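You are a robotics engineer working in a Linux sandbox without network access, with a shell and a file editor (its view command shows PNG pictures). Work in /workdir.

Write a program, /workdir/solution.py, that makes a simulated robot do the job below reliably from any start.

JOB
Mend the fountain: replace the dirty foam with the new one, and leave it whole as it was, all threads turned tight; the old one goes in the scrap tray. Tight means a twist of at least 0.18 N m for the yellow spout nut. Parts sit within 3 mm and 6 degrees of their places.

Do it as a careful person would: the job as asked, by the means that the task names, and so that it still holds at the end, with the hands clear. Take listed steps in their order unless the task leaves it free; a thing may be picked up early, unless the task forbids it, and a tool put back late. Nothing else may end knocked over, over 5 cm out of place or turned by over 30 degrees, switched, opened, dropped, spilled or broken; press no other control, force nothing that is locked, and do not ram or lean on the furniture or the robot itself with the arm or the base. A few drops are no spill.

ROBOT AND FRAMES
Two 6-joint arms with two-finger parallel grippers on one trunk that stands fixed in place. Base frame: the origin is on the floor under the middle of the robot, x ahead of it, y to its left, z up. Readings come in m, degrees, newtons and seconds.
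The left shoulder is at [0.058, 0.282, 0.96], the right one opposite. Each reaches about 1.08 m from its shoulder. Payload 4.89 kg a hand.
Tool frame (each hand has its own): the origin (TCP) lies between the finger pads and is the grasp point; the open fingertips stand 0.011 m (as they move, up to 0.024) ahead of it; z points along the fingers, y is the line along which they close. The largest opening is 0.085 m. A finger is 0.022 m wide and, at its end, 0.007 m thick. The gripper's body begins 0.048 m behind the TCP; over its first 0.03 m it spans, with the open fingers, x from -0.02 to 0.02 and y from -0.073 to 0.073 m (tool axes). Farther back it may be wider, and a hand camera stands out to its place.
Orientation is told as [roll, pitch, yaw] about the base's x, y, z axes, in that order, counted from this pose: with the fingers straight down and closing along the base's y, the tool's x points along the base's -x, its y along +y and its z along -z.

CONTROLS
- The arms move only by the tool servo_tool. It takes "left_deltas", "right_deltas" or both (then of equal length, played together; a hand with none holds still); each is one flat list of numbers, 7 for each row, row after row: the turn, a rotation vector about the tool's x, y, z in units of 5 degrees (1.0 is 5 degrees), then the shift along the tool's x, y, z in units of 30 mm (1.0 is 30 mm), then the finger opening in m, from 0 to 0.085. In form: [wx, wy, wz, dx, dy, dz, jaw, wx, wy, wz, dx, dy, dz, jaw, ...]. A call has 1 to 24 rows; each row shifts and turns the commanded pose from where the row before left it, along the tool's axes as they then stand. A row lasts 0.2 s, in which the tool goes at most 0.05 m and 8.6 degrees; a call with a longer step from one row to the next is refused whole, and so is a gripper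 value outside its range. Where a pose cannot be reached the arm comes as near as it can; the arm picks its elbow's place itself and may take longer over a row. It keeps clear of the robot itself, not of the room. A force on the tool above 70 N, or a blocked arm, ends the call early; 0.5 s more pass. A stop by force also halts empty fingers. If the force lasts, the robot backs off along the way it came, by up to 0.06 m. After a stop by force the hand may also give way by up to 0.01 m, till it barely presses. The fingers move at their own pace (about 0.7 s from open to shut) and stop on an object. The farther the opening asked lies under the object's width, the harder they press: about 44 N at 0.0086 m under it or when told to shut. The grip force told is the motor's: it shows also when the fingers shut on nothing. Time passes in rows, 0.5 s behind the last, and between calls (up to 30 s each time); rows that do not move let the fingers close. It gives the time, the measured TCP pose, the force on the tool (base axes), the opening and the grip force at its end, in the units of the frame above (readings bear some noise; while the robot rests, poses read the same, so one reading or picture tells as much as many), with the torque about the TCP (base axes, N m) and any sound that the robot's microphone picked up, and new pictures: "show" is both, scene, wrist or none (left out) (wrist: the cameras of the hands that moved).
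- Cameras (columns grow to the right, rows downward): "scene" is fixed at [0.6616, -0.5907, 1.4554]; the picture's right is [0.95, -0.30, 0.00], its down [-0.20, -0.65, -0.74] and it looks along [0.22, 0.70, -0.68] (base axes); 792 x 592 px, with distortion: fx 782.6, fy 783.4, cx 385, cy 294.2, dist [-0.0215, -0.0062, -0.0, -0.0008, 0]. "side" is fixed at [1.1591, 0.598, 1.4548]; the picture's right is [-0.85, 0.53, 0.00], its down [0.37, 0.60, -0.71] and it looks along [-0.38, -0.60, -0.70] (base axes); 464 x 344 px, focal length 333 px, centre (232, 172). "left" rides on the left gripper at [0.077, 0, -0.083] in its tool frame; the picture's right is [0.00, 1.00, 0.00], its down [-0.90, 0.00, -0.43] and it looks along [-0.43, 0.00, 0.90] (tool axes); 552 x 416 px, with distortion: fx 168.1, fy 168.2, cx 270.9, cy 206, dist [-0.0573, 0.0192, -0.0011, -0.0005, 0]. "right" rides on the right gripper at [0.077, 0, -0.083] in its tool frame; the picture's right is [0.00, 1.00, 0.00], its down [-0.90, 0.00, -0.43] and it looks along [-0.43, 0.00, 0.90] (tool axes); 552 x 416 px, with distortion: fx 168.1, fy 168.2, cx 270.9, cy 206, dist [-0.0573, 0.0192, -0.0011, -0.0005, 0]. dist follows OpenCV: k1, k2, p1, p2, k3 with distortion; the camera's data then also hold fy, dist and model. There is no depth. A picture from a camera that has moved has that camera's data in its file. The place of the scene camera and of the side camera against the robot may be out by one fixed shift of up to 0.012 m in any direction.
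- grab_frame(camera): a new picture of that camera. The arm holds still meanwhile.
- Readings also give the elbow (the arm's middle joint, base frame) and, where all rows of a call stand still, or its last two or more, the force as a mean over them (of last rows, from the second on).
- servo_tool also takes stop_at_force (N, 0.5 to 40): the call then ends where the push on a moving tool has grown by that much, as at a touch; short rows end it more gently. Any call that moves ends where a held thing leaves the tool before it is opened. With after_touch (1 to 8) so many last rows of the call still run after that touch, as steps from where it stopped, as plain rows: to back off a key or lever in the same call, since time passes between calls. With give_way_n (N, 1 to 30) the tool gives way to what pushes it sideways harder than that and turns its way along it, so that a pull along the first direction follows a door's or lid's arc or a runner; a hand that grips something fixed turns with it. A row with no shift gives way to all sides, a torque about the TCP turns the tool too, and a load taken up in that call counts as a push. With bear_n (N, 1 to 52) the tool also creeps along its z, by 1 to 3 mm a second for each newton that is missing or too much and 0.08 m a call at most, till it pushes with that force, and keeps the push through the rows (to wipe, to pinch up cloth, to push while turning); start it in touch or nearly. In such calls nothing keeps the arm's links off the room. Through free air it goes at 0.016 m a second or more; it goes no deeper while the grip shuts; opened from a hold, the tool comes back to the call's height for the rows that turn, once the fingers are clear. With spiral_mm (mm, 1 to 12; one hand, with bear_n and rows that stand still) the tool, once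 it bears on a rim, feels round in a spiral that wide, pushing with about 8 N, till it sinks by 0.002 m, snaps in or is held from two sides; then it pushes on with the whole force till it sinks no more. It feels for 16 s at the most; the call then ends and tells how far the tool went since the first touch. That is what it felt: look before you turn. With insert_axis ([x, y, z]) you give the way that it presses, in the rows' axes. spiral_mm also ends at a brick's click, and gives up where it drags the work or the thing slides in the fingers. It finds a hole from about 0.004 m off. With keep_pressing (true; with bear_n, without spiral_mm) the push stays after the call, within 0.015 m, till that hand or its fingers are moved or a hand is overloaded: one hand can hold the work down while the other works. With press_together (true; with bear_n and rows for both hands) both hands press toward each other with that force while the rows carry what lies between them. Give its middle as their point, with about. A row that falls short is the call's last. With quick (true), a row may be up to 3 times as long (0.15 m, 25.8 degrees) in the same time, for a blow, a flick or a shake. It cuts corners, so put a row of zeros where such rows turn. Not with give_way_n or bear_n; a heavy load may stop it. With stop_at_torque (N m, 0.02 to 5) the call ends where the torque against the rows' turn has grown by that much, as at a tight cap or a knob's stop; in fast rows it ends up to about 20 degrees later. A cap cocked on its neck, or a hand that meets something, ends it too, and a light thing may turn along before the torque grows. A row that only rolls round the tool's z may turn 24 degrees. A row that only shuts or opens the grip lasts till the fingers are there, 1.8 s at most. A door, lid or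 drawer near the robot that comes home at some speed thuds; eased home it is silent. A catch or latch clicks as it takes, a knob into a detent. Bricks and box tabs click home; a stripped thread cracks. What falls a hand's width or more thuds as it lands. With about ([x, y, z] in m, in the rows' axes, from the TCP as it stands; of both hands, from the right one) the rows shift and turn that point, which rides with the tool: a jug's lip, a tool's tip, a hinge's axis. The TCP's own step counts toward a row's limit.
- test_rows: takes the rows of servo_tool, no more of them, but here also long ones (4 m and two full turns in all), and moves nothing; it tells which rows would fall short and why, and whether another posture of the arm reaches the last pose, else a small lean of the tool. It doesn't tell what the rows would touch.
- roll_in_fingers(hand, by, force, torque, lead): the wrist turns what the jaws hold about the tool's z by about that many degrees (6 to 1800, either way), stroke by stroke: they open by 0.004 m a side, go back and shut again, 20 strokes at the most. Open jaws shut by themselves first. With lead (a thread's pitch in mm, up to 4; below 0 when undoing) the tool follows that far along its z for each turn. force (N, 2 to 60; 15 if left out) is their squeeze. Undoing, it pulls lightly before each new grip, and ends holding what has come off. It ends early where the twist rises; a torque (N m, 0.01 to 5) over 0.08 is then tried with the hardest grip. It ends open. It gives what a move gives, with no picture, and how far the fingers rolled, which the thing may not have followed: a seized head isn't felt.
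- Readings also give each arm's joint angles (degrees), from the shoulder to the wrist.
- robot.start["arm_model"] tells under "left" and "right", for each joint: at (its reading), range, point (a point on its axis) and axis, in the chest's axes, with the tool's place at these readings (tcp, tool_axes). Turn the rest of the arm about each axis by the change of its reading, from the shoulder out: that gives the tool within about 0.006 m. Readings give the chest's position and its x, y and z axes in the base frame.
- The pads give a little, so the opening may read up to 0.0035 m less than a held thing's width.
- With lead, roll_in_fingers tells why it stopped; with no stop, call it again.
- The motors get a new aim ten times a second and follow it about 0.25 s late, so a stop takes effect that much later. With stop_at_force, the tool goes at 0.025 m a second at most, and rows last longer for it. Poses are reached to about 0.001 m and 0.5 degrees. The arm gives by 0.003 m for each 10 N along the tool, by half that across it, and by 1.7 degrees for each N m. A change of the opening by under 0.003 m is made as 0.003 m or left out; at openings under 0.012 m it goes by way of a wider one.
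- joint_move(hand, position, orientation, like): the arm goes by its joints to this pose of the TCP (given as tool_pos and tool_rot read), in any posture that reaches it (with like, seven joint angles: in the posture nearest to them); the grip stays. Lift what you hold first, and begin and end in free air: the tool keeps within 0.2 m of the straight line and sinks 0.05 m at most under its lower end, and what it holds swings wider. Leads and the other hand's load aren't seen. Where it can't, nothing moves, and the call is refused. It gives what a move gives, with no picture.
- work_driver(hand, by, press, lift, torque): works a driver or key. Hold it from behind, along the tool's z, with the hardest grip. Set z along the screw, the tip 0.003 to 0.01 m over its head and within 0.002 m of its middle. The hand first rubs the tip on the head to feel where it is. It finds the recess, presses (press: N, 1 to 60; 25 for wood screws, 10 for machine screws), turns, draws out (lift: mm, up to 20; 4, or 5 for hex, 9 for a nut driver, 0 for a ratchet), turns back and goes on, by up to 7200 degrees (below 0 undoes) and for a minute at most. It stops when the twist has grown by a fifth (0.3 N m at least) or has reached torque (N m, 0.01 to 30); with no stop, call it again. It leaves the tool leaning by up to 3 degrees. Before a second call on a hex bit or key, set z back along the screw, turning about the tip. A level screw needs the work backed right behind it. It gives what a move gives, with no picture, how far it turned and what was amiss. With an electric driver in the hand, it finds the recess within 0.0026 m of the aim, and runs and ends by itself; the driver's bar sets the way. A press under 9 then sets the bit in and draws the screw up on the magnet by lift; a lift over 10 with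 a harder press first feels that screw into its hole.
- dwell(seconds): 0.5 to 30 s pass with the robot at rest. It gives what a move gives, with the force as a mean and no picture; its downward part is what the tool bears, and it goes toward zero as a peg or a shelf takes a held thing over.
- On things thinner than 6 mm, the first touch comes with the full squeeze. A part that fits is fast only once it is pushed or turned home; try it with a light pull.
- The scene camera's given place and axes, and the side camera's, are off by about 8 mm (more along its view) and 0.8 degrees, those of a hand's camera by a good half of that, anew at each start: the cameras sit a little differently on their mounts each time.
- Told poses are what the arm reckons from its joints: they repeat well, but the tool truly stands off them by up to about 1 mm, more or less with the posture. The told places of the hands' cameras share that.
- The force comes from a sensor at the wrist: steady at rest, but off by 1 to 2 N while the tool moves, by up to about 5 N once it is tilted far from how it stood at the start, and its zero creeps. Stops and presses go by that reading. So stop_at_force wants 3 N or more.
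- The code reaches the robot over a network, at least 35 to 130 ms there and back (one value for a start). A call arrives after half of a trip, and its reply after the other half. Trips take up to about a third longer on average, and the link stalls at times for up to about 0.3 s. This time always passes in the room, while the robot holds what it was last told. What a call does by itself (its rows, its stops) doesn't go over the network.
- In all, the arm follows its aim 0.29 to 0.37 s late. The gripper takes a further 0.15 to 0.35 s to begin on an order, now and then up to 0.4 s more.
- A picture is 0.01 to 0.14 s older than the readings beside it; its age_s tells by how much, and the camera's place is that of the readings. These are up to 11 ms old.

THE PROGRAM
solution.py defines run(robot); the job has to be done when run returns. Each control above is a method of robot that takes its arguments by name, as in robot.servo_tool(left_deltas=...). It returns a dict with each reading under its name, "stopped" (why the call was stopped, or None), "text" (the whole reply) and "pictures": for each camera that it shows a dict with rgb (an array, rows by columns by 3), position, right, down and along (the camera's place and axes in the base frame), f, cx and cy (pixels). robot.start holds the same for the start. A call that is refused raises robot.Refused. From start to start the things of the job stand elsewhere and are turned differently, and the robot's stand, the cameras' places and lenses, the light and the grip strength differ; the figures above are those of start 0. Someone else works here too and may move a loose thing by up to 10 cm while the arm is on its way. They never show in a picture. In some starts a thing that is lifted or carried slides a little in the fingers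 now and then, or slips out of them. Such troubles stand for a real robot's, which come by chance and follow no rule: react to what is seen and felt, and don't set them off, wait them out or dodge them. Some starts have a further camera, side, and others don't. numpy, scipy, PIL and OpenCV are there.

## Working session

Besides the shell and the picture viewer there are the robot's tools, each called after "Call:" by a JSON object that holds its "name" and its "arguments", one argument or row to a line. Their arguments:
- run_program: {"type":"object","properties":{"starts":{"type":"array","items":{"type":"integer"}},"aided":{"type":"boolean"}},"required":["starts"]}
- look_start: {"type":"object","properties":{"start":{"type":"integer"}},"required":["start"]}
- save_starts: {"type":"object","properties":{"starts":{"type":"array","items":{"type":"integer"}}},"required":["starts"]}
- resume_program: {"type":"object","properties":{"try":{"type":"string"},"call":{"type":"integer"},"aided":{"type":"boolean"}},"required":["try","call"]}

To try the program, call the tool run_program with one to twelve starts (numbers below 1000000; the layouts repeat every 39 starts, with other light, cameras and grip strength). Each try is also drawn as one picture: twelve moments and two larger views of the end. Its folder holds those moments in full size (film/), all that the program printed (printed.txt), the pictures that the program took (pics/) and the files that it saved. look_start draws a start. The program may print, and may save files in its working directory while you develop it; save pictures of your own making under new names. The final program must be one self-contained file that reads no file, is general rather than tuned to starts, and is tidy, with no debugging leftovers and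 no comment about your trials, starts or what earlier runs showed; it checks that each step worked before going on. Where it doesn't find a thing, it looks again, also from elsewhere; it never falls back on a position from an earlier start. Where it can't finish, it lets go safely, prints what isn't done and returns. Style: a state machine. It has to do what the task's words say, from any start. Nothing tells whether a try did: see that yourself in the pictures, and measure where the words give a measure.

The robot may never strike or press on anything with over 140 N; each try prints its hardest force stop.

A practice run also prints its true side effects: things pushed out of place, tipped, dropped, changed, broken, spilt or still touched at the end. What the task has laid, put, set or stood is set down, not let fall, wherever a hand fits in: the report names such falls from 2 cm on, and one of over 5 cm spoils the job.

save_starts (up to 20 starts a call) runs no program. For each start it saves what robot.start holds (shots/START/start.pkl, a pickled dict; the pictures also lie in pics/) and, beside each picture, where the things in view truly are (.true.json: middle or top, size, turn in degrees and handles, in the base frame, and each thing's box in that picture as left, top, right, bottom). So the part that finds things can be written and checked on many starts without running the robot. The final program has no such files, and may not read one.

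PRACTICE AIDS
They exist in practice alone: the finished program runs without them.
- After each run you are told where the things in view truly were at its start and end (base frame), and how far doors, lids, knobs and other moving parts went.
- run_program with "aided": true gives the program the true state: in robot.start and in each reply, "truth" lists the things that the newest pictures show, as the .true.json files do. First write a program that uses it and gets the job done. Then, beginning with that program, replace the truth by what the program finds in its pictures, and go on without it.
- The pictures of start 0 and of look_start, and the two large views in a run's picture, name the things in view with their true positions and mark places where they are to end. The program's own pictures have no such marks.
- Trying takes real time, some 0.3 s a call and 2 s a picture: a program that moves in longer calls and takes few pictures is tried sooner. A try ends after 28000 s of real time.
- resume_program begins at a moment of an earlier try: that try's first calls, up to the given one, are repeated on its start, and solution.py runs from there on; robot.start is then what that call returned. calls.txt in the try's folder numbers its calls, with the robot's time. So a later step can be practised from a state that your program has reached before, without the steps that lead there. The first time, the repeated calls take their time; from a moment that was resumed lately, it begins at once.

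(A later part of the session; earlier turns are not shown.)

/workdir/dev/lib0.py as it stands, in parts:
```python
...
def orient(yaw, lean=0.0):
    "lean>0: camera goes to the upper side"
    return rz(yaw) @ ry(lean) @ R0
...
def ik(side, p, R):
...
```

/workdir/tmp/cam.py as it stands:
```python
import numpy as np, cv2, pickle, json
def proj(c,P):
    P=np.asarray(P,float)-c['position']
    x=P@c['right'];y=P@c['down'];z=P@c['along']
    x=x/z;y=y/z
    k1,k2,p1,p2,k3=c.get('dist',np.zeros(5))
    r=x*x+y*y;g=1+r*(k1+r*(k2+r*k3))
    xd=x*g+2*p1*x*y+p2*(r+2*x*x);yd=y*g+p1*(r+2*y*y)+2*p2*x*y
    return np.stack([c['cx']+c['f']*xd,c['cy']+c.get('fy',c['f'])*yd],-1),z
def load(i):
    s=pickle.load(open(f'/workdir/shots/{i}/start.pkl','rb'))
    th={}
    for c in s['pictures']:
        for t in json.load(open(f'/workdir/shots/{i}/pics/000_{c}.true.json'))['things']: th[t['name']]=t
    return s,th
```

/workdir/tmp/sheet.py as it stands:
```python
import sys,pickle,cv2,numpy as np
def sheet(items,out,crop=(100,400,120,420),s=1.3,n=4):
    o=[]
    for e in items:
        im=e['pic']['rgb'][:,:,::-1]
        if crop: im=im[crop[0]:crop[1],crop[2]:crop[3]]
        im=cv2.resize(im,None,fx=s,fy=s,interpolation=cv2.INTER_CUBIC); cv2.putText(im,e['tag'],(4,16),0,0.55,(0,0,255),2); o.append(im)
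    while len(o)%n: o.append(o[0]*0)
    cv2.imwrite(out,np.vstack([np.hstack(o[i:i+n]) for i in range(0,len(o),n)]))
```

```bash
cd /workdir && for f in e3 e4 e5 e6 e7; do echo "=== $f"; cat dev/$f.py; done
```

```text
=== e3
LEAN=32
def tr(A,name,tag=''):
    A.send([[0]*6+[A.jaw]])
    r=A.look(name+':'+tag); t=truth(r); 
    print('   TRUTH',tag,[(k.split()[-1],v.get('centre'),v.get('yaw'),v.get('tilt')) for k,v in t.items() if name in k or 'bowl' in k]); return t
def tcp(xy,z,R): return np.array([xy[0],xy[1],z])-0.008*R[:,2]
G={'dish':(0.030,0.030),'cartridge':(0.021,0.051),'cage':(0.027,0.055),'dirty':(0.021,0.044),'new':(0.021,0.044)}
def pick(L,name,xy,foot,R,top):
    g,d=G[name]; L.jaw=d+0.022
    L.move(tcp(xy,top+g,R),R); tr(L,name,'hover')
    L.move(tcp(xy,foot+g,R),R,step=0.01,stop_at_force=6); L.say(name+' down'); assert not L.r['stopped']; tr(L,name,'pre')
    L.grip(d-0.008); L.say('grip')
    L.move(tcp(xy,foot+g+0.012,R),R,step=0.005,stop_at_force=15); L.say('lift1'); assert not L.r['stopped']
    L.move(tcp(xy,top+g,R),R,step=0.015); L.say('lift2'); tr(L,name,'held')
def place(L,name,xy,foot,R,top):
    g,d=G[name]
    L.move(tcp(xy,top+g,R),R)
    if foot>0.76:
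        tr(L,name,'over'); L.move(tcp(xy,foot+g-0.004,R),R,step=0.005,stop_at_force=5)
    else:
        L.move(tcp(xy,foot+g+0.01,R),R); L.move(tcp(xy,foot+g-0.004,R),R,step=0.002,stop_at_force=3)
    L.say(name+' set, expected %s'%tcp(xy,foot+g,R).round(4))
    assert L.p[2]-tcp(xy,foot+g,R)[2]<0.01
    L.grip(d+0.022); 
    L.move(tcp(xy,top+g,R),R,step=0.02); tr(L,name,'left')
def run(robot):
    try: go(robot)
    except Exception as e: print('EXC',repr(e))
    dump()
def go(robot):
    L = Arm(robot,'left'); L.jaw=0.02
    c=np.array([0.757,0.059]); R=orient(120,LEAN)
    S={'nut':(0.68,0.22),'dish':(0.74,0.38),'cartridge':(0.77,0.23),'cage':(0.85,0.29),'dirty':(0.915,-0.16)}
    t=tr(L,'nut','held'); assert L.p[2]>0.92
    L.move([*S['nut'],0.93],orient(120)); L.move([*S['nut'],0.775]); L.move([*S['nut'],0.76],step=0.002,stop_at_force=3); L.say('nut set')
    L.grip(0.05); L.move([*S['nut'],0.82]); tr(L,'nut','left'); L.move([*S['nut'],0.92],R)
    for n,f in (('dish',0.827),('cartridge',0.805),('cage',0.77),('dirty',0.77)):
        pick(L,n,c,f,R,0.885)
        L.look('s','scene')
        if n=='dirty': 
            place(L,n,(0.89,-0.14),0.744,orient(140,LEAN),0.885)
        else: place(L,n,S[n],0.74,R,0.885)
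    L.move(tcp(c,0.906,R),R); tr(L,'bowl','empty');  L.look('s','scene')
    S['new']=(0.934,0.197)
    for n,f in (('new',0.77),('cage',0.77),('cartridge',0.805),('dish',0.827)):
        L.move(tcp(S[n],0.91,R),R)
        pick(L,n,S[n],0.74,R,0.79)
        L.move(tcp(S[n],0.91,R),R)
        place(L,n,c,f,R,0.885)
    L.move([*S['nut'],0.93],orient(120)); L.jaw=0.05; L.move([*S['nut'],0.80]); tr(L,'nut','hover'); L.move([*S['nut'],0.7665]); L.grip(0.02); L.say('nut grip')
    L.move([*S['nut'],0.91]); L.move([*c,0.91]); tr(L,'nut','over')
    L.move([*c,0.885],step=0.002,stop_at_force=3); L.say('nut on'); tr(L,'nut','on')
    dump()
=== e4
LEAN=32
def tr(A,name,tag=''):
    A.send([[0]*6+[A.jaw]])
    r=A.look(name+':'+tag); t=truth(r); 
    print('   TRUTH',tag,[(k.split()[-1],v.get('centre'),v.get('yaw'),v.get('tilt')) for k,v in t.items() if name in k or 'bowl' in k]); return t
def tcp(xy,z,R): return np.array([xy[0],xy[1],z])-0.008*R[:,2]
G={'dish':(0.030,0.030),'cartridge':(0.021,0.051),'cage':(0.027,0.055),'dirty':(0.021,0.044),'new':(0.021,0.044)}
def pick(L,name,xy,foot,R,top):
    g,d=G[name]; L.jaw=d+0.022
    L.move(tcp(xy,top+g,R),R); tr(L,name,'hover')
    L.move(tcp(xy,foot+g,R),R,step=0.01,stop_at_force=6); L.say(name+' down'); assert not L.r['stopped']; tr(L,name,'pre')
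    L.grip(d-0.008); L.say('grip')
    L.move(tcp(xy,foot+g+0.012,R),R,step=0.005,stop_at_force=15); L.say('lift1'); assert not L.r['stopped']
    L.move(tcp(xy,top+g,R),R,step=0.015); L.say('lift2'); tr(L,name,'held')
def place(L,name,xy,foot,R,top):
    g,d=G[name]
    L.move(tcp(xy,top+g,R),R)
    if foot>0.76:
        tr(L,name,'over'); L.move(tcp(xy,foot+g-0.004,R),R,step=0.005,stop_at_force=5)
    else:
        L.move(tcp(xy,foot+g+0.01,R),R); L.move(tcp(xy,foot+g-0.004,R),R,step=0.002,stop_at_force=3)
    L.say(name+' set, expected %s'%tcp(xy,foot+g,R).round(4))
    assert L.p[2]-tcp(xy,foot+g,R)[2]<0.01
    L.grip(d+0.022); 
    L.move(tcp(xy,top+g,R),R,step=0.02); tr(L,name,'left')
def run(robot):
    try: go(robot)
    except Exception as e: print('EXC',repr(e))
    dump()

def go(robot):
    L = Arm(robot,'left'); L.jaw=0.036
    c=np.array([0.757,0.059]); R=orient(120,LEAN); g=0.021
    for w in (0.036,0.040):
        print('WIDTH',w)
        for z in (0.876,0.870,0.864,0.857,0.85,0.84,0.82,0.80,0.775):
            L.move(tcp(c,z+g,R),R,step=0.003,stop_at_force=8); L.send([[0]*6+[L.jaw]]*2); print(z,L.r['left_mean force'],L.width,L.r['left_finger_force']); t=tr(L,'new',str(z))
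            if 'new foam' in t and t['new foam']['centre'][2]<0.79: break
        L.grip(0.06); L.move(tcp(c,0.77+g,R),R,step=0.01); L.send([[0]*6+[L.jaw]]*2); print('empty',L.r['left_mean force'])
        if w==0.036:
            L.grip(0.040); L.say('grip'); L.move(tcp(c,0.885+g,R),R,step=0.01); L.send([[0]*6+[L.jaw]]*2); print('held',L.r['left_mean force']); tr(L,'new','up')
    L.move(tcp(c,0.91,R),R)
    S={'nut':(0.68,0.219),'dish':(0.74,0.38),'cartridge':(0.77,0.23),'cage':(0.851,0.29)}
    for n,f in (('cage',0.77),('cartridge',0.805),('dish',0.827)):
        L.move(tcp(S[n],0.91,R),R)
        pick(L,n,S[n],0.74,R,0.79)
        L.move(tcp(S[n],0.91,R),R)
        place(L,n,c,f,R,0.885)
    L.move([*S['nut'],0.93],orient(120)); L.jaw=0.05; L.move([*S['nut'],0.80]); tr(L,'nut','hover'); L.move([*S['nut'],0.7665]); L.grip(0.02); L.say('nut grip')
    L.move([*S['nut'],0.91]); L.move([*c,0.91]); tr(L,'nut','over')
    L.move([*c,0.885],step=0.002,stop_at_force=3); L.say('nut on'); tr(L,'nut','on')
=== e5
LEAN=32
def tr(A,name,tag=''):
    A.send([[0]*6+[A.jaw]])
    r=A.look(name+':'+tag); t=truth(r); 
    print('   TRUTH',tag,[(k.split()[-1],v.get('centre'),v.get('yaw'),v.get('tilt')) for k,v in t.items() if name in k or 'bowl' in k]); return t
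def tcp(xy,z,R): return np.array([xy[0],xy[1],z])-0.008*R[:,2]
G={'dish':(0.030,0.030),'cartridge':(0.021,0.051),'cage':(0.027,0.055),'dirty':(0.021,0.044),'new':(0.021,0.044)}
def pick(L,name,xy,foot,R,top):
    g,d=G[name]; L.jaw=d+0.022
    L.move(tcp(xy,top+g,R),R); tr(L,name,'hover')
    L.move(tcp(xy,foot+g,R),R,step=0.01,stop_at_force=6); L.say(name+' down'); assert not L.r['stopped']; tr(L,name,'pre')
    L.grip(d-0.008); L.say('grip')
    L.move(tcp(xy,foot+g+0.012,R),R,step=0.005,stop_at_force=15); L.say('lift1'); assert not L.r['stopped']
    L.move(tcp(xy,top+g,R),R,step=0.015); L.say('lift2'); tr(L,name,'held')
def place(L,name,xy,foot,R,top):
    g,d=G[name]
    L.move(tcp(xy,top+g,R),R)
    if foot>0.76:
        tr(L,name,'over'); L.move(tcp(xy,foot+g-0.004,R),R,step=0.005,stop_at_force=5)
    else:
        L.move(tcp(xy,foot+g+0.01,R),R); L.move(tcp(xy,foot+g-0.004,R),R,step=0.002,stop_at_force=3)
    L.say(name+' set, expected %s'%tcp(xy,foot+g,R).round(4))
    assert L.p[2]-tcp(xy,foot+g,R)[2]<0.01
    L.grip(d+0.022); 
    L.move(tcp(xy,top+g,R),R,step=0.02); tr(L,name,'left')
def run(robot):
    try: go(robot)
    except Exception as e: print('EXC',repr(e))
    dump()

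def extra(r): print('    ',[l for l in r['text'].splitlines() if not l.startswith(('left_','right_','chest','time_s'))])
def go(robot):
    L = Arm2(robot,'left'); L.jaw=0.047
    c=np.array([0.757,0.059]); R=orient(120,LEAN)
    tr(L,'cage','caught')
    r=L.send([[0]*6+[L.jaw]]*3,bear_n=5,spiral_mm=3,insert_axis=[float(v) for v in L.R.T@[0,0,-1]]); L.say('spiral'); extra(r); tr(L,'cage','sp')
    L.move([*L.cp[:2],0.80],step=0.005,stop_at_force=5); L.say('seat'); tr(L,'cage','seat')
    L.grip(0.077); L.move(tcp(c,0.91,R),R,step=0.02); tr(L,'cage','done')
    S={'nut':(0.68,0.219),'dish':(0.74,0.379),'cartridge':(0.771,0.23)}
    for n,f in (('cartridge',0.805),('dish',0.827)):
        L.move(tcp(S[n],0.91,R),R)
        pick(L,n,S[n],0.74,R,0.79)
        L.move(tcp(S[n],0.92,R),R)
        if n=='dish': L.move(tcp(c+[-0.05,0.087],0.925,R),R); tr(L,n,'way')
        place(L,n,c,f,R,0.895)
    L.move([*S['nut'],0.93],orient(120)); L.jaw=0.05; L.move([*S['nut'],0.80]); tr(L,'nut','hover'); L.move([*S['nut'],0.7665]);tr(L,'nut','pre'); L.grip(0.02); L.say('nut grip')
    L.move([*S['nut'],0.92]); L.move([*c,0.92]); tr(L,'nut','over')
    L.move([*c,0.885],step=0.002,stop_at_force=3); L.say('nut on'); tr(L,'nut','on')
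    for k in range(10):
        r=L.send([[0,0,4.5,0,0,0,L.jaw]]*12,bear_n=3,stop_at_torque=0.1); L.say('turn'); extra(r); tr(L,'nut','t')
        if r['stopped']: break
        if k==0:
            z=L.cp[2]; L.move([*L.cp[:2],z+0.004],step=0.002,stop_at_force=4); L.say('pull'); L.move([*L.cp[:2],z])
        L.jaw=0.044; L.send([[0]*6+[L.jaw]]+[[0,0,-4.5,0,0,0,L.jaw]]*12); L.say('back'); L.grip(0.02)
    L.jaw=0.044; L.grip(0.044); L.move([*c,L.p[2]],orient(0)); L.grip(0.02)
    for k in range(14):
        r=L.send([[0,0,0.6,0,0,0,L.jaw]]+[[0]*6+[L.jaw]]*2); L.say('tight')
        if k%3==2: tr(L,'nut','tight')
        if abs(L.t[2])>0.4: break
    L.grip(0.05); L.move([*c,0.95]); tr(L,'nut','end')
=== e6
LEAN=32
def tr(A,name,tag=''):
    A.send([[0]*6+[A.jaw]])
    r=A.look(name+':'+tag); t=truth(r); 
    print('   TRUTH',tag,[(k.split()[-1],v.get('centre'),v.get('yaw'),v.get('tilt')) for k,v in t.items() if name in k or 'bowl' in k]); return t
def tcp(xy,z,R): return np.array([xy[0],xy[1],z])-0.008*R[:,2]
G={'dish':(0.030,0.030),'cartridge':(0.021,0.051),'cage':(0.027,0.055),'dirty':(0.021,0.044),'new':(0.021,0.044)}
def pick(L,name,xy,foot,R,top):
    g,d=G[name]; L.jaw=d+0.022
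    L.move(tcp(xy,top+g,R),R); tr(L,name,'hover')
    L.move(tcp(xy,foot+g,R),R,step=0.01,stop_at_force=6); L.say(name+' down'); assert not L.r['stopped']; tr(L,name,'pre')
    L.grip(d-0.008); L.say('grip')
    L.move(tcp(xy,foot+g+0.012,R),R,step=0.005,stop_at_force=15); L.say('lift1'); assert not L.r['stopped']
    L.move(tcp(xy,top+g,R),R,step=0.015); L.say('lift2'); tr(L,name,'held')
def place(L,name,xy,foot,R,top):
    g,d=G[name]
    L.move(tcp(xy,top+g,R),R)
    if foot>0.76:
        tr(L,name,'over'); L.move(tcp(xy,foot+g-0.004,R),R,step=0.005,stop_at_force=5)
    else:
        L.move(tcp(xy,foot+g+0.01,R),R); L.move(tcp(xy,foot+g-0.004,R),R,step=0.002,stop_at_force=3)
    L.say(name+' set, expected %s'%tcp(xy,foot+g,R).round(4))
    assert L.p[2]-tcp(xy,foot+g,R)[2]<0.01
    L.grip(d+0.022); 
    L.move(tcp(xy,top+g,R),R,step=0.02); tr(L,name,'left')
def run(robot):
    try: go(robot)
    except Exception as e: print('EXC',repr(e))
    dump()

def extra(r): print('    ',[l for l in r['text'].splitlines() if not l.startswith(('left_','right_','chest','time_s','left joints'))])
def go(robot):
    L = Arm2(robot,'left'); L.jaw=0.02
    c=np.array([0.757,0.059])
    L.move([*c,0.915],orient(125)); tr(L,'nut','over')
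    L.move([*c,0.885],step=0.002,stop_at_force=3); L.say('nut on'); tr(L,'nut','on')
    for k in range(10):
        r=L.send([[0,0,4.5,0,0,0,L.jaw]]*13,bear_n=3,stop_at_torque=0.1); L.say('turn'); extra(r); 
        if k in (0,1) or r['stopped']: tr(L,'nut','t')
        if r['stopped']: break
        if k==0:
            z=L.cp[2]; L.move([*L.cp[:2],z+0.004],step=0.002,stop_at_force=4); L.say('pull'); L.move([*L.cp[:2],z])
        L.jaw=0.044; L.send([[0]*6+[L.jaw]]+[[0,0,-4.5,0,0,0,L.jaw]]*13); L.say('back'); L.grip(0.02)
    L.jaw=0.044; L.grip(0.044); L.move([*c,L.p[2]],orient(0)); L.grip(0.02)
    for k in range(20):
        r=L.send([[0,0,1.0,0,0,0,L.jaw]]+[[0]*6+[L.jaw]]*2); L.say('tight')
        if k%4==3: tr(L,'nut','tight'); extra(r)
        if abs(L.t[2])>0.8: break
    L.grip(0.05); L.move([*c,0.95]); tr(L,'nut','end')
=== e7
LEAN=32
def tr(A,name,tag=''):
    A.send([[0]*6+[A.jaw]])
    r=A.look(name+':'+tag); t=truth(r); 
    print('   TRUTH',tag,[(k.split()[-1],v.get('centre'),v.get('yaw'),v.get('tilt')) for k,v in t.items() if name in k or 'bowl' in k]); return t
def tcp(xy,z,R): return np.array([xy[0],xy[1],z])-0.008*R[:,2]
G={'dish':(0.030,0.030),'cartridge':(0.021,0.051),'cage':(0.027,0.055),'dirty':(0.021,0.044),'new':(0.021,0.044)}
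def pick(L,name,xy,foot,R,top):
    g,d=G[name]; L.jaw=d+0.022
    L.move(tcp(xy,top+g,R),R); tr(L,name,'hover')
    L.move(tcp(xy,foot+g,R),R,step=0.01,stop_at_force=6); L.say(name+' down'); assert not L.r['stopped']; tr(L,name,'pre')
    L.grip(d-0.008); L.say('grip')
    L.move(tcp(xy,foot+g+0.012,R),R,step=0.005,stop_at_force=15); L.say('lift1'); assert not L.r['stopped']
    L.move(tcp(xy,top+g,R),R,step=0.015); L.say('lift2'); tr(L,name,'held')
def place(L,name,xy,foot,R,top):
    g,d=G[name]
    L.move(tcp(xy,top+g,R),R)
    if foot>0.76:
        tr(L,name,'over'); L.move(tcp(xy,foot+g-0.004,R),R,step=0.005,stop_at_force=5)
    else:
        L.move(tcp(xy,foot+g+0.01,R),R); L.move(tcp(xy,foot+g-0.004,R),R,step=0.002,stop_at_force=3)
    L.say(name+' set, expected %s'%tcp(xy,foot+g,R).round(4))
    assert L.p[2]-tcp(xy,foot+g,R)[2]<0.01
    L.grip(d+0.022); 
    L.move(tcp(xy,top+g,R),R,step=0.02); tr(L,name,'left')
def run(robot):
    try: go(robot)
    except Exception as e: print('EXC',repr(e))
    dump()

def go(robot):
    T=truth(robot.start); c=np.array(T['yellow spout nut']['centre'][:2])
    side=min(('left','right'),key=lambda s: ik(s,[*c,0.92],orient(0))[0]); sg=1 if side=='left' else -1
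    L = Arm2(robot,side); O=Arm2(robot,'right' if side=='left' else 'left')
    O.move([0.45,-0.5*sg,1.05])
    L.move([c[0]-0.12,c[1],1.02],orient(0)); tr(L,'nut','far')
    R=orient(120*sg,LEAN); L.move(tcp(c,0.93,R),R); tr(L,'nut','v1')
    for y in (120,0,-120):
        L.move([*c,0.92],orient(y*sg)); t=tr(L,'nut','v%d'%y)
    c=np.array(t['yellow spout nut']['centre'][:2])
    L.jaw=0.045; L.move([*c,0.92],orient(0)); L.move([*c,0.8835],step=0.01); tr(L,'nut','pre'); L.grip(0.02); tr(L,'nut','grip')
    def st(d):
        r=L.send([[0,0,d/5,0,0,0,L.jaw]]); return '%.1f:%.2f'%(r[side+'_tool_rot'][2],L.t[2])
    print([st(-5) for k in range(10)]); tr(L,'nut','loose')
    for j in range(5):
        print([st(5) for k in range(5)], L.f, L.r['stopped']); tr(L,'nut','t'); print([l for l in L.r['text'].splitlines() if 'sound' in l or 'heard' in l])
        if abs(L.t[2])>0.9: break
    L.grip(0.05); L.move([*c,0.95]); tr(L,'nut','end')
```

View /workdir/start0/pics/000_scene.png

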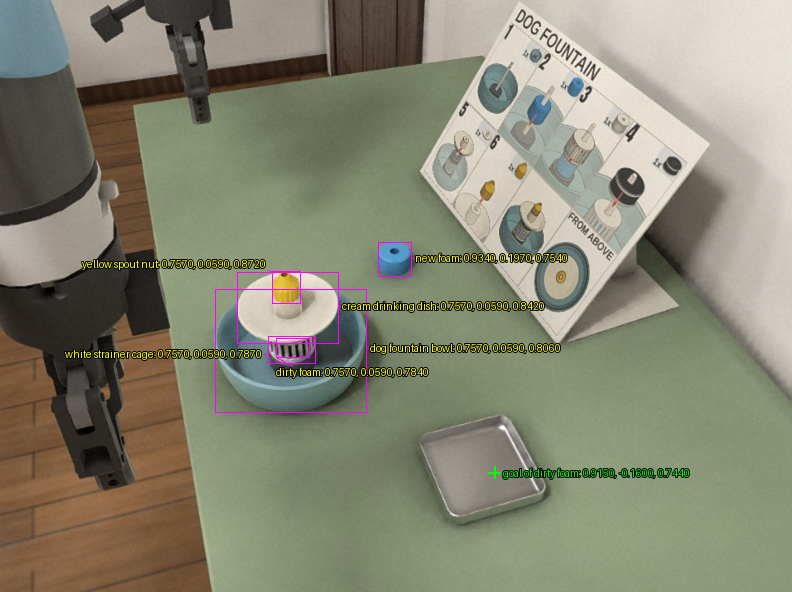

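View /workdir/tmp/a.png

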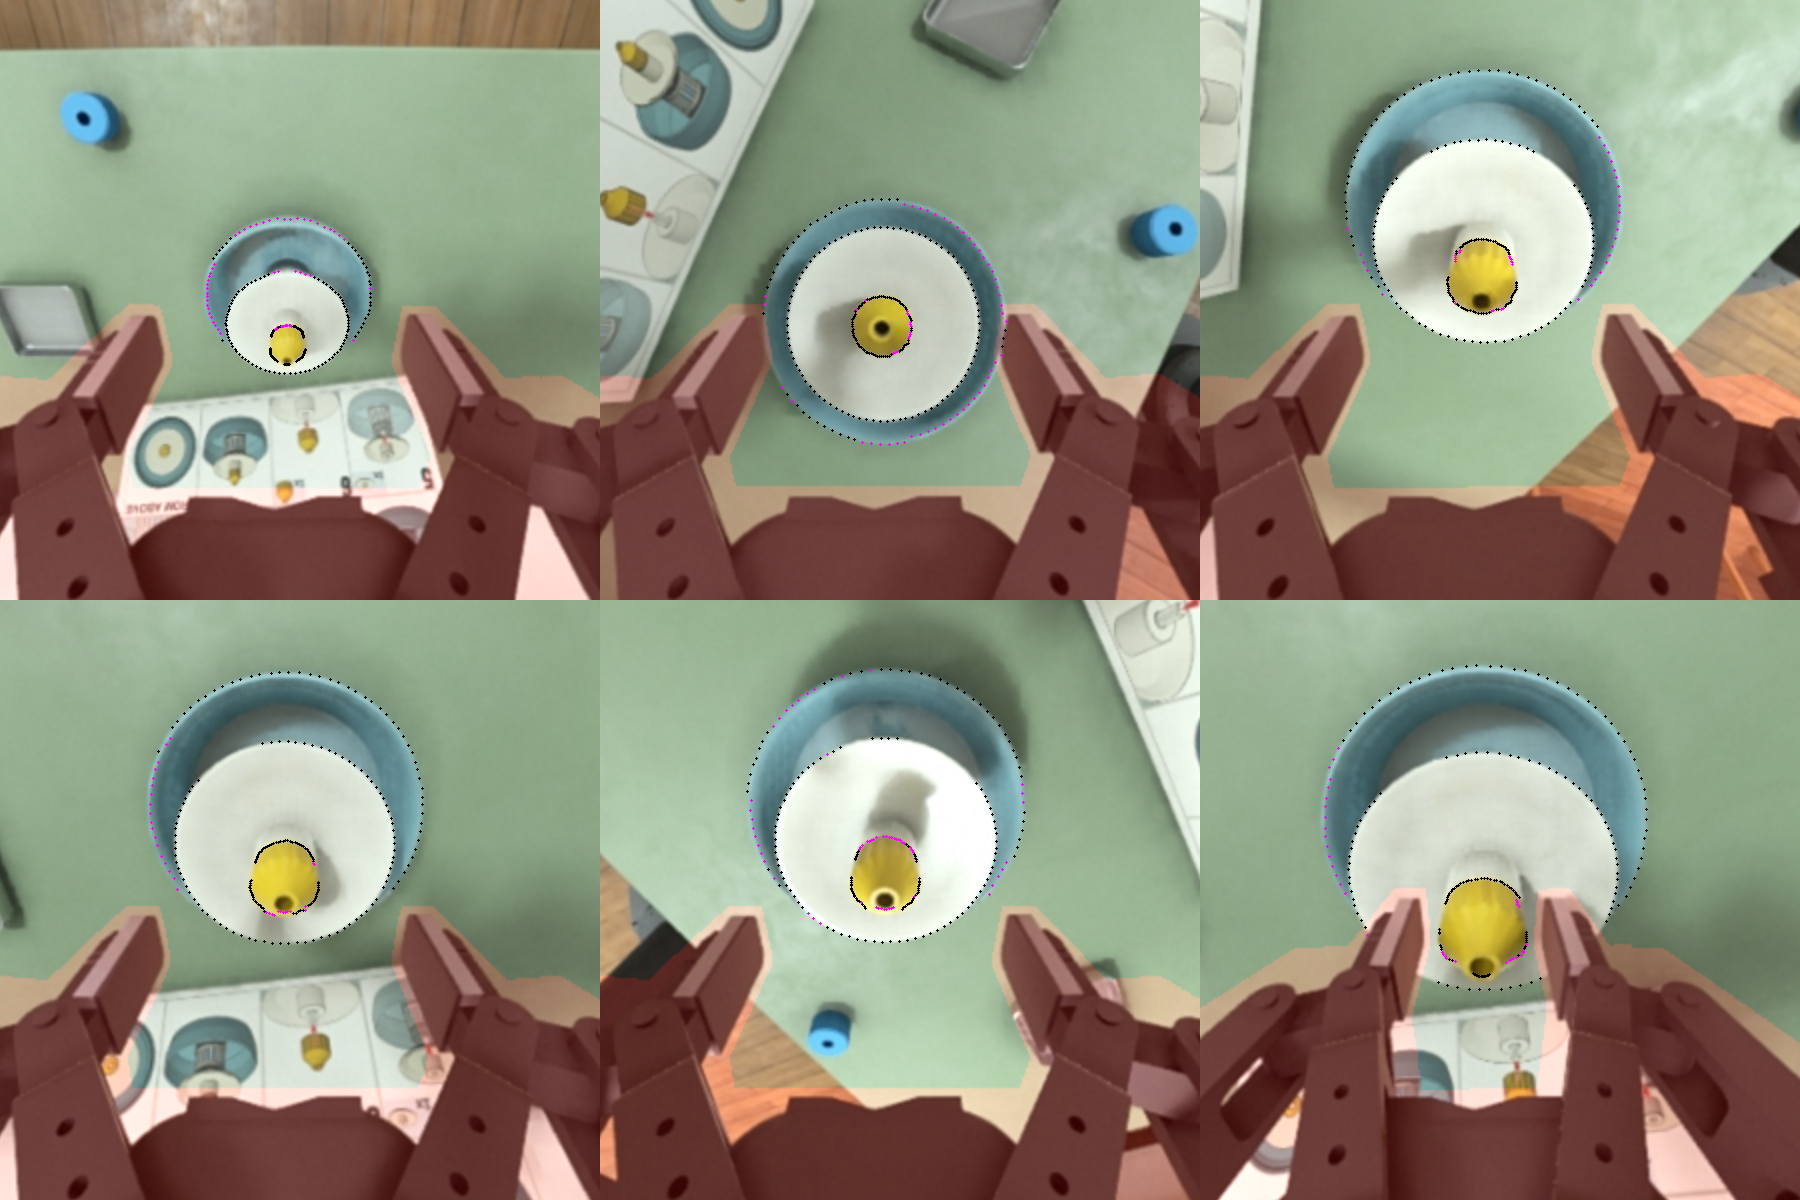

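```bash
cd /workdir && python -c "
import sys,pickle; sys.path[:0]=['tmp']
from sheet import sheet
for r in ['004','006','007','008','009']:
    L=pickle.load(open(f'runs/{r}_start0/log.pkl','rb')); print(r,[(i,e['tag']) for i,e in enumerate(L)])
L=pickle.load(open('runs/006_start0/log.pkl','rb'))
sheet([e for e in L if e['cam']!='scene'][:24],'tmp/a.png',crop=(90,380,130,420),s=1.05,n=6)
"
```

```text
004 [(0, 'nut'), (1, 'nut'), (2, 'nut'), (3, 'nut'), (4, 'nut'), (5, 'nut'), (6, 'nut'), (7, 'nut'), (8, 'nut'), (9, 'nut'), (10, 'nut'), (11, 's')]
006 [(0, 'nut:held'), (1, 'nut:left'), (2, 'dish:hover'), (3, 'dish:pre'), (4, 'dish:held'), (5, 's'), (6, 'dish:left'), (7, 'cartridge:hover'), (8, 'cartridge:pre'), (9, 'cartridge:held'), (10, 's'), (11, 'cartridge:left'), (12, 'cage:hover'), (13, 'cage:pre'), (14, 'cage:held'), (15, 's'), (16, 'cage:left'), (17, 'dirty:hover'), (18, 'dirty:pre'), (19, 'dirty:held'), (20, 's'), (21, 'dirty:left'), (22, 'bowl:empty'), (23, 's'), (24, 'new:hover'), (25, 'new:pre'), (26, 'new:held'), (27, 'new:over')]
007 [(0, 'new:0.876'), (1, 'new:0.87'), (2, 'new:0.864'), (3, 'new:0.857'), (4, 'new:0.85'), (5, 'new:0.84'), (6, 'new:0.82'), (7, 'new:0.8'), (8, 'new:0.775'), (9, 'new:up'), (10, 'new:0.876'), (11, 'new:0.87'), (12, 'new:0.864'), (13, 'new:0.857'), (14, 'new:0.85'), (15, 'new:0.84'), (16, 'new:0.82'), (17, 'new:0.8'), (18, 'new:0.775'), (19, 'cage:hover'), (20, 'cage:pre'), (21, 'cage:held'), (22, 'cage:over')]
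008 [(0, 'cage:caught'), (1, 'cage:sp'), (2, 'cage:seat'), (3, 'cage:done'), (4, 'cartridge:hover'), (5, 'cartridge:pre'), (6, 'cartridge:held'), (7, 'cartridge:over')]
009 [(0, 'nut:over'), (1, 'nut:on'), (2, 'nut:t'), (3, 'nut:t'), (4, 'nut:t'), (5, 'nut:tight'), (6, 'nut:tight'), (7, 'nut:tight'), (8, 'nut:tight'), (9, 'nut:tight'), (10, 'nut:end')]
```

View /workdir/tmp/a.png

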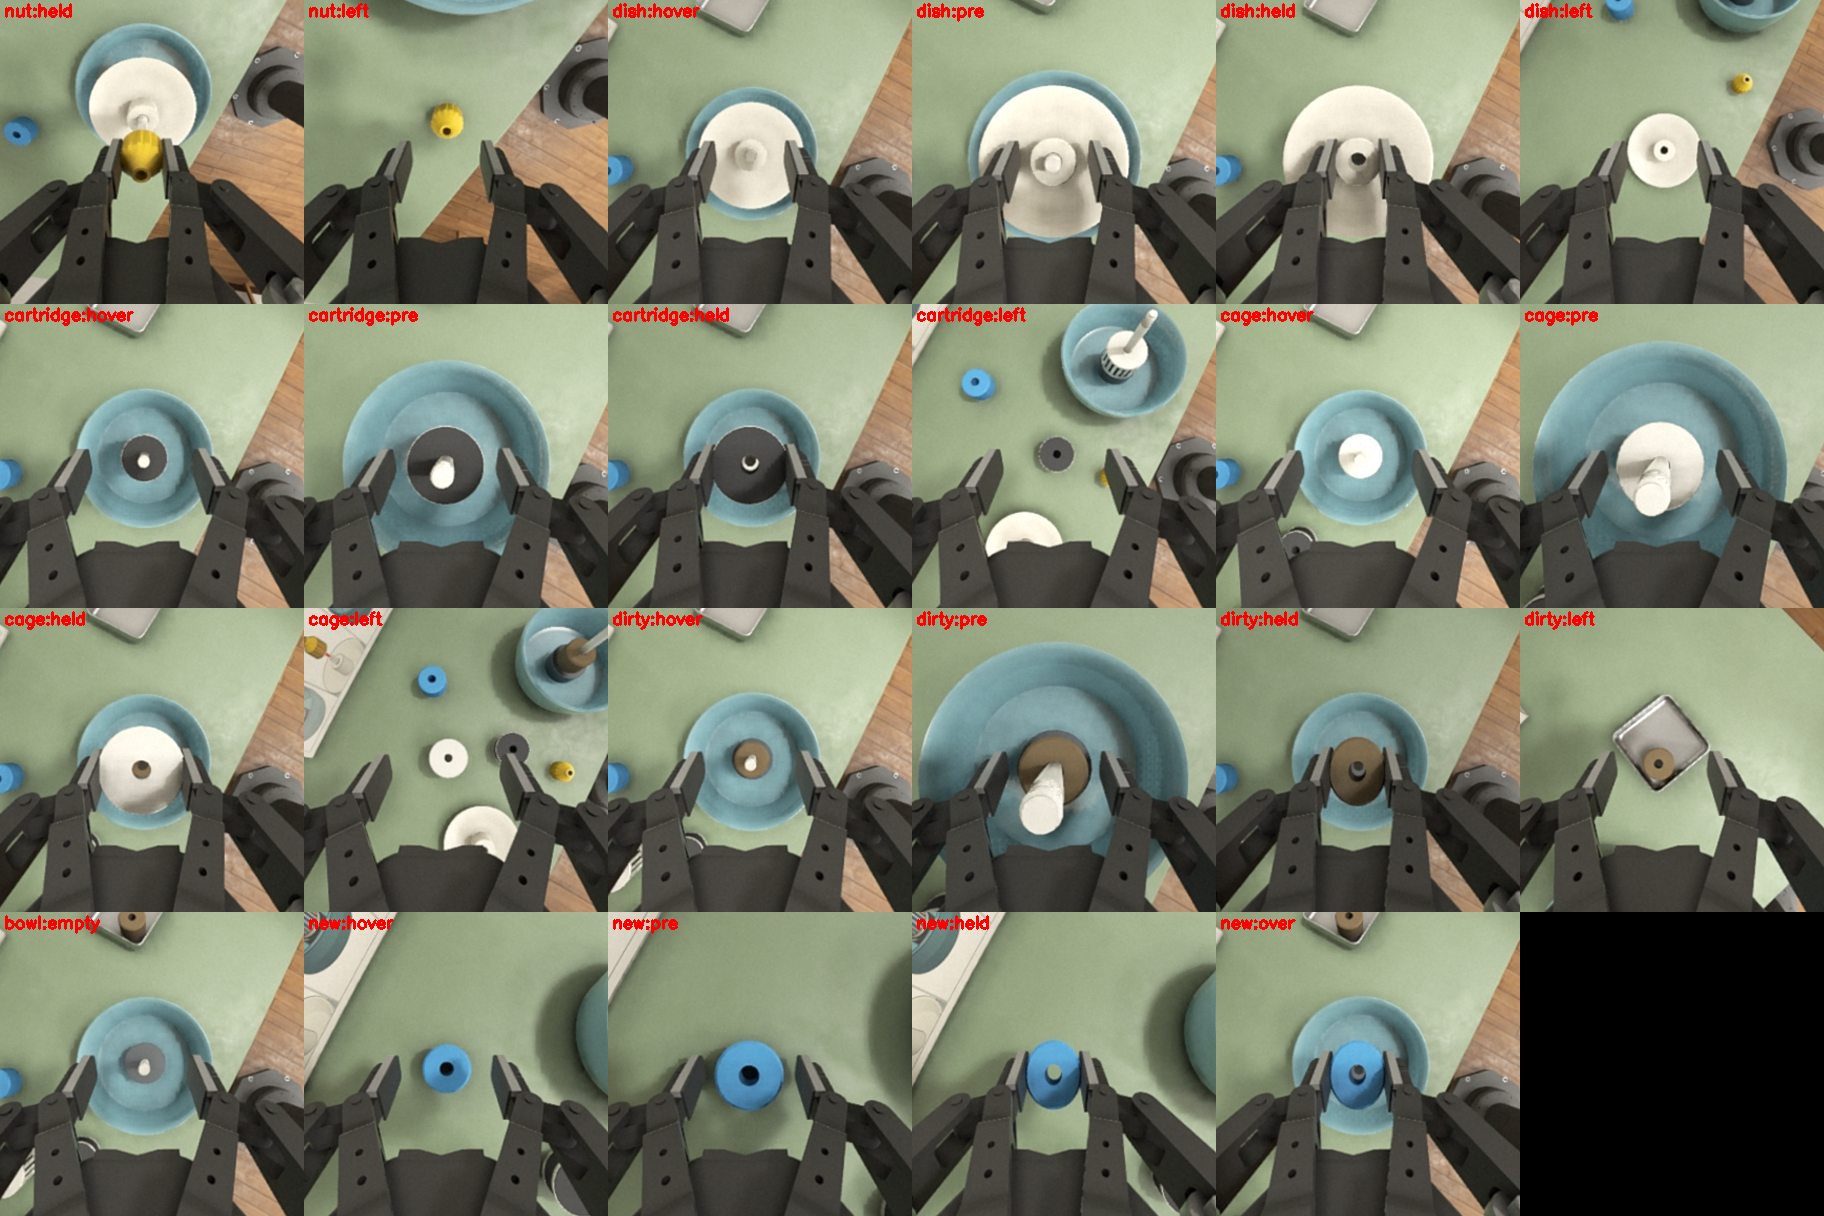

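```bash
cd /workdir && cat > tmp/reach.py <<'E'
import sys; sys.path[:0]=['dev','tmp']
from lib0 import *; from cam import load
def best(side,xy,zs,lean):
    b=(9,0)
    for yaw in range(-180,181,10):
        R=orient(yaw,lean); r=[ik(side,np.array([*xy,z]),R) for z in zs]
        if max(abs(q[3]) for q in r)<168: b=min(b,(max(q[0] for q in r),yaw))
    return '%.2f@%4d'%b
for i in range(39):
    s,t=load(i); c=np.array(t['yellow spout nut']['centre'][:2]); f=np.array(t['new foam']['centre'][:2]); g=np.array([v for k,v in t.items() if 'goal' in k][0]['centre'][:2]) if any('goal' in k for k in t) else None
    print(i,c,'v %.3f %.3f'%tuple(ik(sd,[*c,.93],orient(0))[0] for sd in('left','right')),'Rlean',best('right',c,(.79,.93),32),'|foam',f,'d%.2f'%np.linalg.norm(f-c),best('left',f,(.76,.93),32),best('right',f,(.76,.93),32),'|tray',g,'df%.2f'%np.linalg.norm(f-g),best('left',g,(.76,.93),32),best('right',g,(.76,.93),32))
E
python tmp/reach.py; python -c "
import sys; sys.path[:0]=['tmp']
from cam import load
s,t=load(0); print(t); print(s.keys()); print(s['arm_model']['left'])"
```

```text
{'dog fountain bowl': {'name': 'dog fountain bowl', 'centre': [0.757, 0.059, 0.806], 'size': [0.18, 0.18, 0.132], 'yaw': -96.0, 'tilt': 0, 'foot_top_z': [0.74, 0.872], 'box': [218, 152, 282, 202]}, 'new foam': {'name': 'new foam', 'centre': [0.934, 0.197, 0.754], 'size': [0.045, 0.043, 0.028], 'yaw': 178.0, 'tilt': 0, 'foot_top_z': [0.74, 0.768], 'box': [212, 230, 230, 251]}, 'white strainer cage': {'name': 'white strainer cage', 'centre': [0.757, 0.059, 0.787], 'size': [0.056, 0.053, 0.035], 'yaw': -96.0, 'tilt': 0, 'foot_top_z': [0.77, 0.805], 'box': [240, 170, 260, 182]}, 'cream drinking dish': {'name': 'cream drinking dish', 'centre': [0.757, 0.059, 0.842], 'size': [0.116, 0.116, 0.03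], 'yaw': -96.0, 'tilt': 0, 'foot_top_z': [0.827, 0.857], 'box': [230, 143, 272, 173]}, 'yellow spout nut': {'name': 'yellow spout nut', 'centre': [0.757, 0.059, 0.872], 'size': [0.031, 0.029, 0.03], 'yaw': -96.0, 'tilt': 0, 'foot_top_z': [0.857, 0.887], 'box': [245, 142, 257, 156]}, 'dirty foam': {'name': 'dirty foam', 'centre': [0.757, 0.059, 0.784], 'size': [0.045, 0.043, 0.028], 'yaw': -96.0, 'tilt': 0, 'foot_top_z': [0.77, 0.798]}, 'scrap tray': {'name': 'scrap tray', 'top': [0.915, -0.16, 0.744], 'size': [0.104, 0.104], 'yaw': -90.0}}
dict_keys(['stopped', 'text', 'time_s', 'left_tool_pos', 'left_tool_rot', 'left_wrist_force', 'left_ft_torque', 'left_width', 'left_finger_force', 'left_joint angles', 'left_elbow', 'right_tool_pos', 'right_tool_rot', 'right_wrist_force', 'right_ft_torque', 'right_width', 'right_finger_force', 'right_joint angles', 'right_elbow', 'chest position', 'chest axes', 'pictures', 'arm_model'])
{'at': [0.89, 23.49, 0.0, 81.95, 105.46, 89.96, 0.92], 'range': [[-170.0, 170.0], [-95.0, 112.0], [0.0, 0.0], [2.0, 164.0], [-66.0, 273.0], [-170.0, 170.0], [-175.0, 175.0]], 'point': [[0.06, 0.42, 0.0], [0.0579, 0.282, 0.0], [0.0579, 0.282, 0.0], [0.2293, 0.4104, 0.3898], [0.6071, 0.4045, 0.2854], [0.6051, 0.2775, 0.2854], [0.7051, 0.2759, 0.1854]], 'axis': [[0.0, 0.0, -1.0], [0.0155, 0.9999, 0.0], [0.0, 0.0, 0.0], [0.0155, 0.9999, 0.0], [-0.0155, -0.9999, 0.0], [0.9999, -0.0155, 0.0003], [-0.0003, 0.0007, 1.0]], 'slides': [False, False, False, False, False, False, False], 'tcp': [0.7052, 0.2758, 0.0434], 'tool_axes': [[-1.0, -0.0005, -0.0003], [-0.0005, 1.0, -0.0007], [0.0003, -0.0007, -1.0]]}Traceback (most recent call last):
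  File "/workdir/tmp/reach.py", line 11, in <module>
    print(i,c,'v %.3f %.3f'%tuple(ik(sd,[*c,.93],orient(0))[0] for sd in('left','right')),'Rlean',best('right',c,(.79,.93),32),'|foam',f,'d%.2f'%np.linalg.norm(f-c),best('left',f,(.76,.93),32),best('right',f,(.76,.93),32),'|tray',g,'df%.2f'%np.linalg.norm(f-g),best('left',g,(.76,.93),32),best('right',g,(.76,.93),32))
                                                                                                                                                                                                                                                                ~^~
TypeError: unsupported operand type(s) for -: 'float' and 'NoneType'
```

```bash
cd /workdir && sed -i "s/g=np.array(\[v for k,v in t.items() if 'goal'.*/g=np.array(t['scrap tray']['top'][:2]) if 'scrap tray' in t else c*0+1/" tmp/reach.py && python tmp/reach.py
```

```text
0 [0.757 0.059] v 0.706 0.765 Rlean 0.63@-140 |foam [0.934 0.197] d0.22 0.69@ 160 0.86@-130 |tray [ 0.915 -0.16 ] df0.36 0.82@ 140 0.68@-150Traceback (most recent call last):
  File "/workdir/tmp/reach.py", line 10, in <module>
    s,t=load(i); c=np.array(t['yellow spout nut']['centre'][:2]); f=np.array(t['new foam']['centre'][:2]); g=np.array(t['scrap tray']['top'][:2]) if 'scrap tray' in t else c*0+1
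                                                                                                                      ~~~~~~~~~~~~~~~^^^^^^^
KeyError: 'top'
```

```bash
cd /workdir && sed -i "s/t\['scrap tray'\]\['top'\]/t['scrap tray'].get('top',t['scrap tray'].get('centre'))/" tmp/reach.py && python tmp/reach.py
```

```text
0 [0.757 0.059] v 0.706 0.765 Rlean 0.63@-140 |foam [0.934 0.197] d0.22 0.69@ 160 0.86@-130 |tray [ 0.915 -0.16 ] df0.36 0.82@ 140 0.68@-150
1 [0.867 0.287] v 0.738 0.988 Rlean 0.86@-130 |foam [ 0.707 -0.005] d0.33 0.56@ 140 0.56@-140 |tray [0.813 0.061] df0.12 0.62@ 150 0.68@-140
2 [0.853 0.164] v 0.753 0.901 Rlean 0.77@-130 |foam [ 0.822 -0.038] d0.20 0.68@ 140 0.64@-150 |tray [ 0.965 -0.11 ] df0.16 0.84@ 140 0.74@-150
3 [ 0.842 -0.029] v 0.820 0.793 Rlean 0.66@-150 |foam [ 0.8   -0.242] d0.22 0.78@ 130 0.55@-160 |tray [ 0.915 -0.26 ] df0.12 0.88@ 130 0.66@-160
4 [0.909 0.203] v 0.795 0.968 Rlean 0.84@-130 |foam [0.725 0.013] d0.26 0.57@ 140 0.58@-140 |tray [ 0.965 -0.11 ] df0.27 0.84@ 140 0.74@-150
5 [0.887 0.234] v 0.767 0.969 Rlean 0.84@-130 |foam [0.85  0.011] d0.23 0.68@ 140 0.69@-140 |tray [ 0.915 -0.11 ] df0.14 0.79@ 140 0.70@-150
6 [0.839 0.239] v 0.720 0.936 Rlean 0.81@-130 |foam [ 0.821 -0.001] d0.24 0.66@ 140 0.66@-140 |tray [ 0.915 -0.16 ] df0.18 0.82@ 140 0.68@-150
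7 [0.901 0.127] v 0.809 0.919 Rlean 0.79@-140 |foam [ 0.786 -0.028] d0.19 0.64@ 140 0.61@-140 |tray [ 0.965 -0.11 ] df0.20 0.84@ 140 0.74@-150
8 [0.815 0.207] v 0.706 0.898 Rlean 0.77@-130 |foam [0.758 0.016] d0.20 0.59@ 140 0.61@-140 |tray [ 0.915 -0.16 ] df0.24 0.82@ 140 0.68@-150
9 [0.895 0.11 ] v 0.809 0.905 Rlean 0.78@-140 |foam [ 0.751 -0.088] d0.24 0.64@ 140 0.55@-150 |tray [ 0.965 -0.21 ] df0.25 0.89@ 130 0.72@-160
10 [0.786 0.175] v 0.688 0.856 Rlean 0.73@-130 |foam [ 0.799 -0.043] d0.22 0.66@ 140 0.62@-150 |tray [ 0.915 -0.11 ] df0.13 0.79@ 140 0.70@-150
11 [0.921 0.222] v 0.802 0.989 Rlean 0.86@-130 |foam [0.78  0.138] d0.16 0.56@ 150 0.70@-130 |tray [0.858 0.028] df0.13 0.68@ 150 0.70@-140
12 [0.837 0.245] v 0.717 0.938 Rlean 0.81@-130 |foam [ 0.772 -0.028] d0.28 0.63@ 140 0.60@-140 |tray [ 0.915 -0.16 ] df0.19 0.82@ 140 0.68@-150
13 [0.812 0.238] v 0.695 0.915 Rlean 0.79@-130 |foam [ 0.701 -0.047] d0.31 0.58@ 140 0.53@-140 |tray [0.811 0.008] df0.12 0.64@ 140 0.65@-140
14 [0.876 0.216] v 0.761 0.950 Rlean 0.82@-130 |foam [0.852 0.03 ] d0.19 0.67@ 150 0.70@-140 |tray [ 0.965 -0.16 ] df0.22 0.86@ 140 0.73@-160
15 [0.825 0.185] v 0.721 0.892 Rlean 0.76@-130 |foam [ 0.74  -0.021] d0.22 0.60@ 140 0.58@-140 |tray [ 0.915 -0.16 ] df0.22 0.82@ 140 0.68@-150
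16 [0.802 0.289] v 0.676 0.942 Rlean 0.81@-130 |foam [0.737 0.023] d0.27 0.57@ 140 0.60@-140 |tray [ 0.915 -0.16 ] df0.26 0.82@ 140 0.68@-150
17 [0.878 0.185] v 0.770 0.933 Rlean 0.81@-130 |foam [ 0.803 -0.01 ] d0.21 0.65@ 140 0.64@-140 |tray [ 0.763 -0.151] df0.15 0.69@ 130 0.54@-150
18 [0.861 0.168] v 0.759 0.910 Rlean 0.78@-130 |foam [0.662 0.052] d0.23 0.49@ 140 0.55@-140 |tray [ 0.915 -0.06 ] df0.28 0.77@ 140 0.71@-150
19 [0.866 0.104] v 0.784 0.878 Rlean 0.75@-140 |foam [0.955 0.315] d0.23 0.69@ 160 0.95@-130 |tray [ 0.965 -0.11 ] df0.43 0.84@ 140 0.74@-150
20 [0.855 0.148] v 0.760 0.893 Rlean 0.76@-140 |foam [ 0.823 -0.074] d0.22 0.70@ 140 0.62@-150 |tray [ 0.915 -0.26 ] df0.21 0.88@ 130 0.66@-160
21 [0.855 0.071] v 0.787 0.852 Rlean 0.72@-140 |foam [ 0.676 -0.164] d0.30 0.64@ 130 0.45@-150 |tray [ 0.915 -0.21 ] df0.24 0.85@ 130 0.67@-160
22 [0.861 0.27 ] v 0.735 0.972 Rlean 0.84@-130 |foam [0.832 0.03 ] d0.24 0.65@ 150 0.68@-140 |tray [ 0.965 -0.11 ] df0.19 0.84@ 140 0.74@-150
23 [0.843 0.166] v 0.743 0.894 Rlean 0.77@-130 |foam [ 0.787 -0.014] d0.19 0.63@ 140 0.62@-140 |tray [ 0.915 -0.16 ] df0.19 0.82@ 140 0.68@-150
24 [0.852 0.161] v 0.753 0.898 Rlean 0.77@-130 |foam [ 0.881 -0.004] d0.17 0.71@ 140 0.71@-140 |tray [ 0.965 -0.11 ] df0.14 0.84@ 140 0.74@-150
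25 [0.909 0.166] v 0.804 0.947 Rlean 0.82@-140 |foam [ 0.849 -0.076] d0.25 0.72@ 140 0.65@-150 |tray [ 0.965 -0.11 ] df0.12 0.84@ 140 0.74@-150
26 [0.904 0.195] v 0.792 0.959 Rlean 0.83@-130 |foam [ 0.863 -0.039] d0.24 0.71@ 140 0.67@-150 |tray [ 0.965 -0.11 ] df0.12 0.84@ 140 0.74@-150
27 [0.79 0.04] v 0.743 0.782 Rlean 0.65@-140 |foam [ 0.765 -0.218] d0.26 0.74@ 130 0.52@-160 |tray [ 0.915 -0.26 ] df0.16 0.88@ 130 0.66@-160
28 [0.896 0.285] v 0.766 1.008 Rlean 0.88@-130 |foam [0.841 0.106] d0.19 0.63@ 150 0.73@-140 |tray [ 0.965 -0.06 ] df0.21 0.81@ 140 0.76@-150
29 [0.863 0.168] v 0.761 0.911 Rlean 0.78@-130 |foam [ 0.94  -0.005] d0.19 0.77@ 140 0.76@-150 |tray [ 0.834 -0.139] df0.17 0.74@ 140 0.61@-150
30 [0.892 0.181] v 0.784 0.942 Rlean 0.82@-130 |foam [0.676 0.015] d0.27 0.52@ 140 0.54@-140 |tray [ 0.811 -0.103] df0.18 0.70@ 140 0.60@-150
31 [0.819 0.211] v 0.708 0.903 Rlean 0.77@-130 |foam [0.851 0.025] d0.19 0.67@ 150 0.70@-140 |tray [ 0.915 -0.16 ] df0.20 0.82@ 140 0.68@-150
32 [0.792 0.166] v 0.696 0.855 Rlean 0.73@-130 |foam [ 0.745 -0.074] d0.24 0.63@ 140 0.55@-150 |tray [ 0.915 -0.21 ] df0.22 0.85@ 130 0.67@-160
33 [0.914 0.221] v 0.795 0.983 Rlean 0.86@-130 |foam [0.889 0.024] d0.20 0.70@ 150 0.73@-140 |tray [ 0.965 -0.11 ] df0.15 0.84@ 140 0.74@-150
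34 [0.827 0.141] v 0.736 0.867 Rlean 0.74@-130 |foam [ 0.807 -0.122] d0.26 0.71@ 140 0.59@-150 |tray [ 0.915 -0.26 ] df0.18 0.88@ 130 0.66@-160
35 [0.816 0.212] v 0.705 0.902 Rlean 0.77@-130 |foam [ 0.905 -0.003] d0.23 0.73@ 140 0.73@-140 |tray [ 0.915 -0.16 ] df0.16 0.82@ 140 0.68@-150
36 [0.835 0.006] v 0.797 0.803 Rlean 0.67@-140 |foam [ 0.731 -0.204] d0.23 0.70@ 130 0.49@-160 |tray [ 0.915 -0.26 ] df0.19 0.88@ 130 0.66@-160
37 [0.855 0.152] v 0.758 0.896 Rlean 0.77@-130 |foam [ 0.809 -0.033] d0.19 0.66@ 140 0.63@-140 |tray [ 0.965 -0.11 ] df0.17 0.84@ 140 0.74@-150
38 [0.845 0.148] v 0.750 0.885 Rlean 0.76@-130 |foam [ 0.723 -0.045] d0.23 0.60@ 140 0.55@-140 |tray [ 0.915 -0.11 ] df0.20 0.79@ 140 0.70@-150
```

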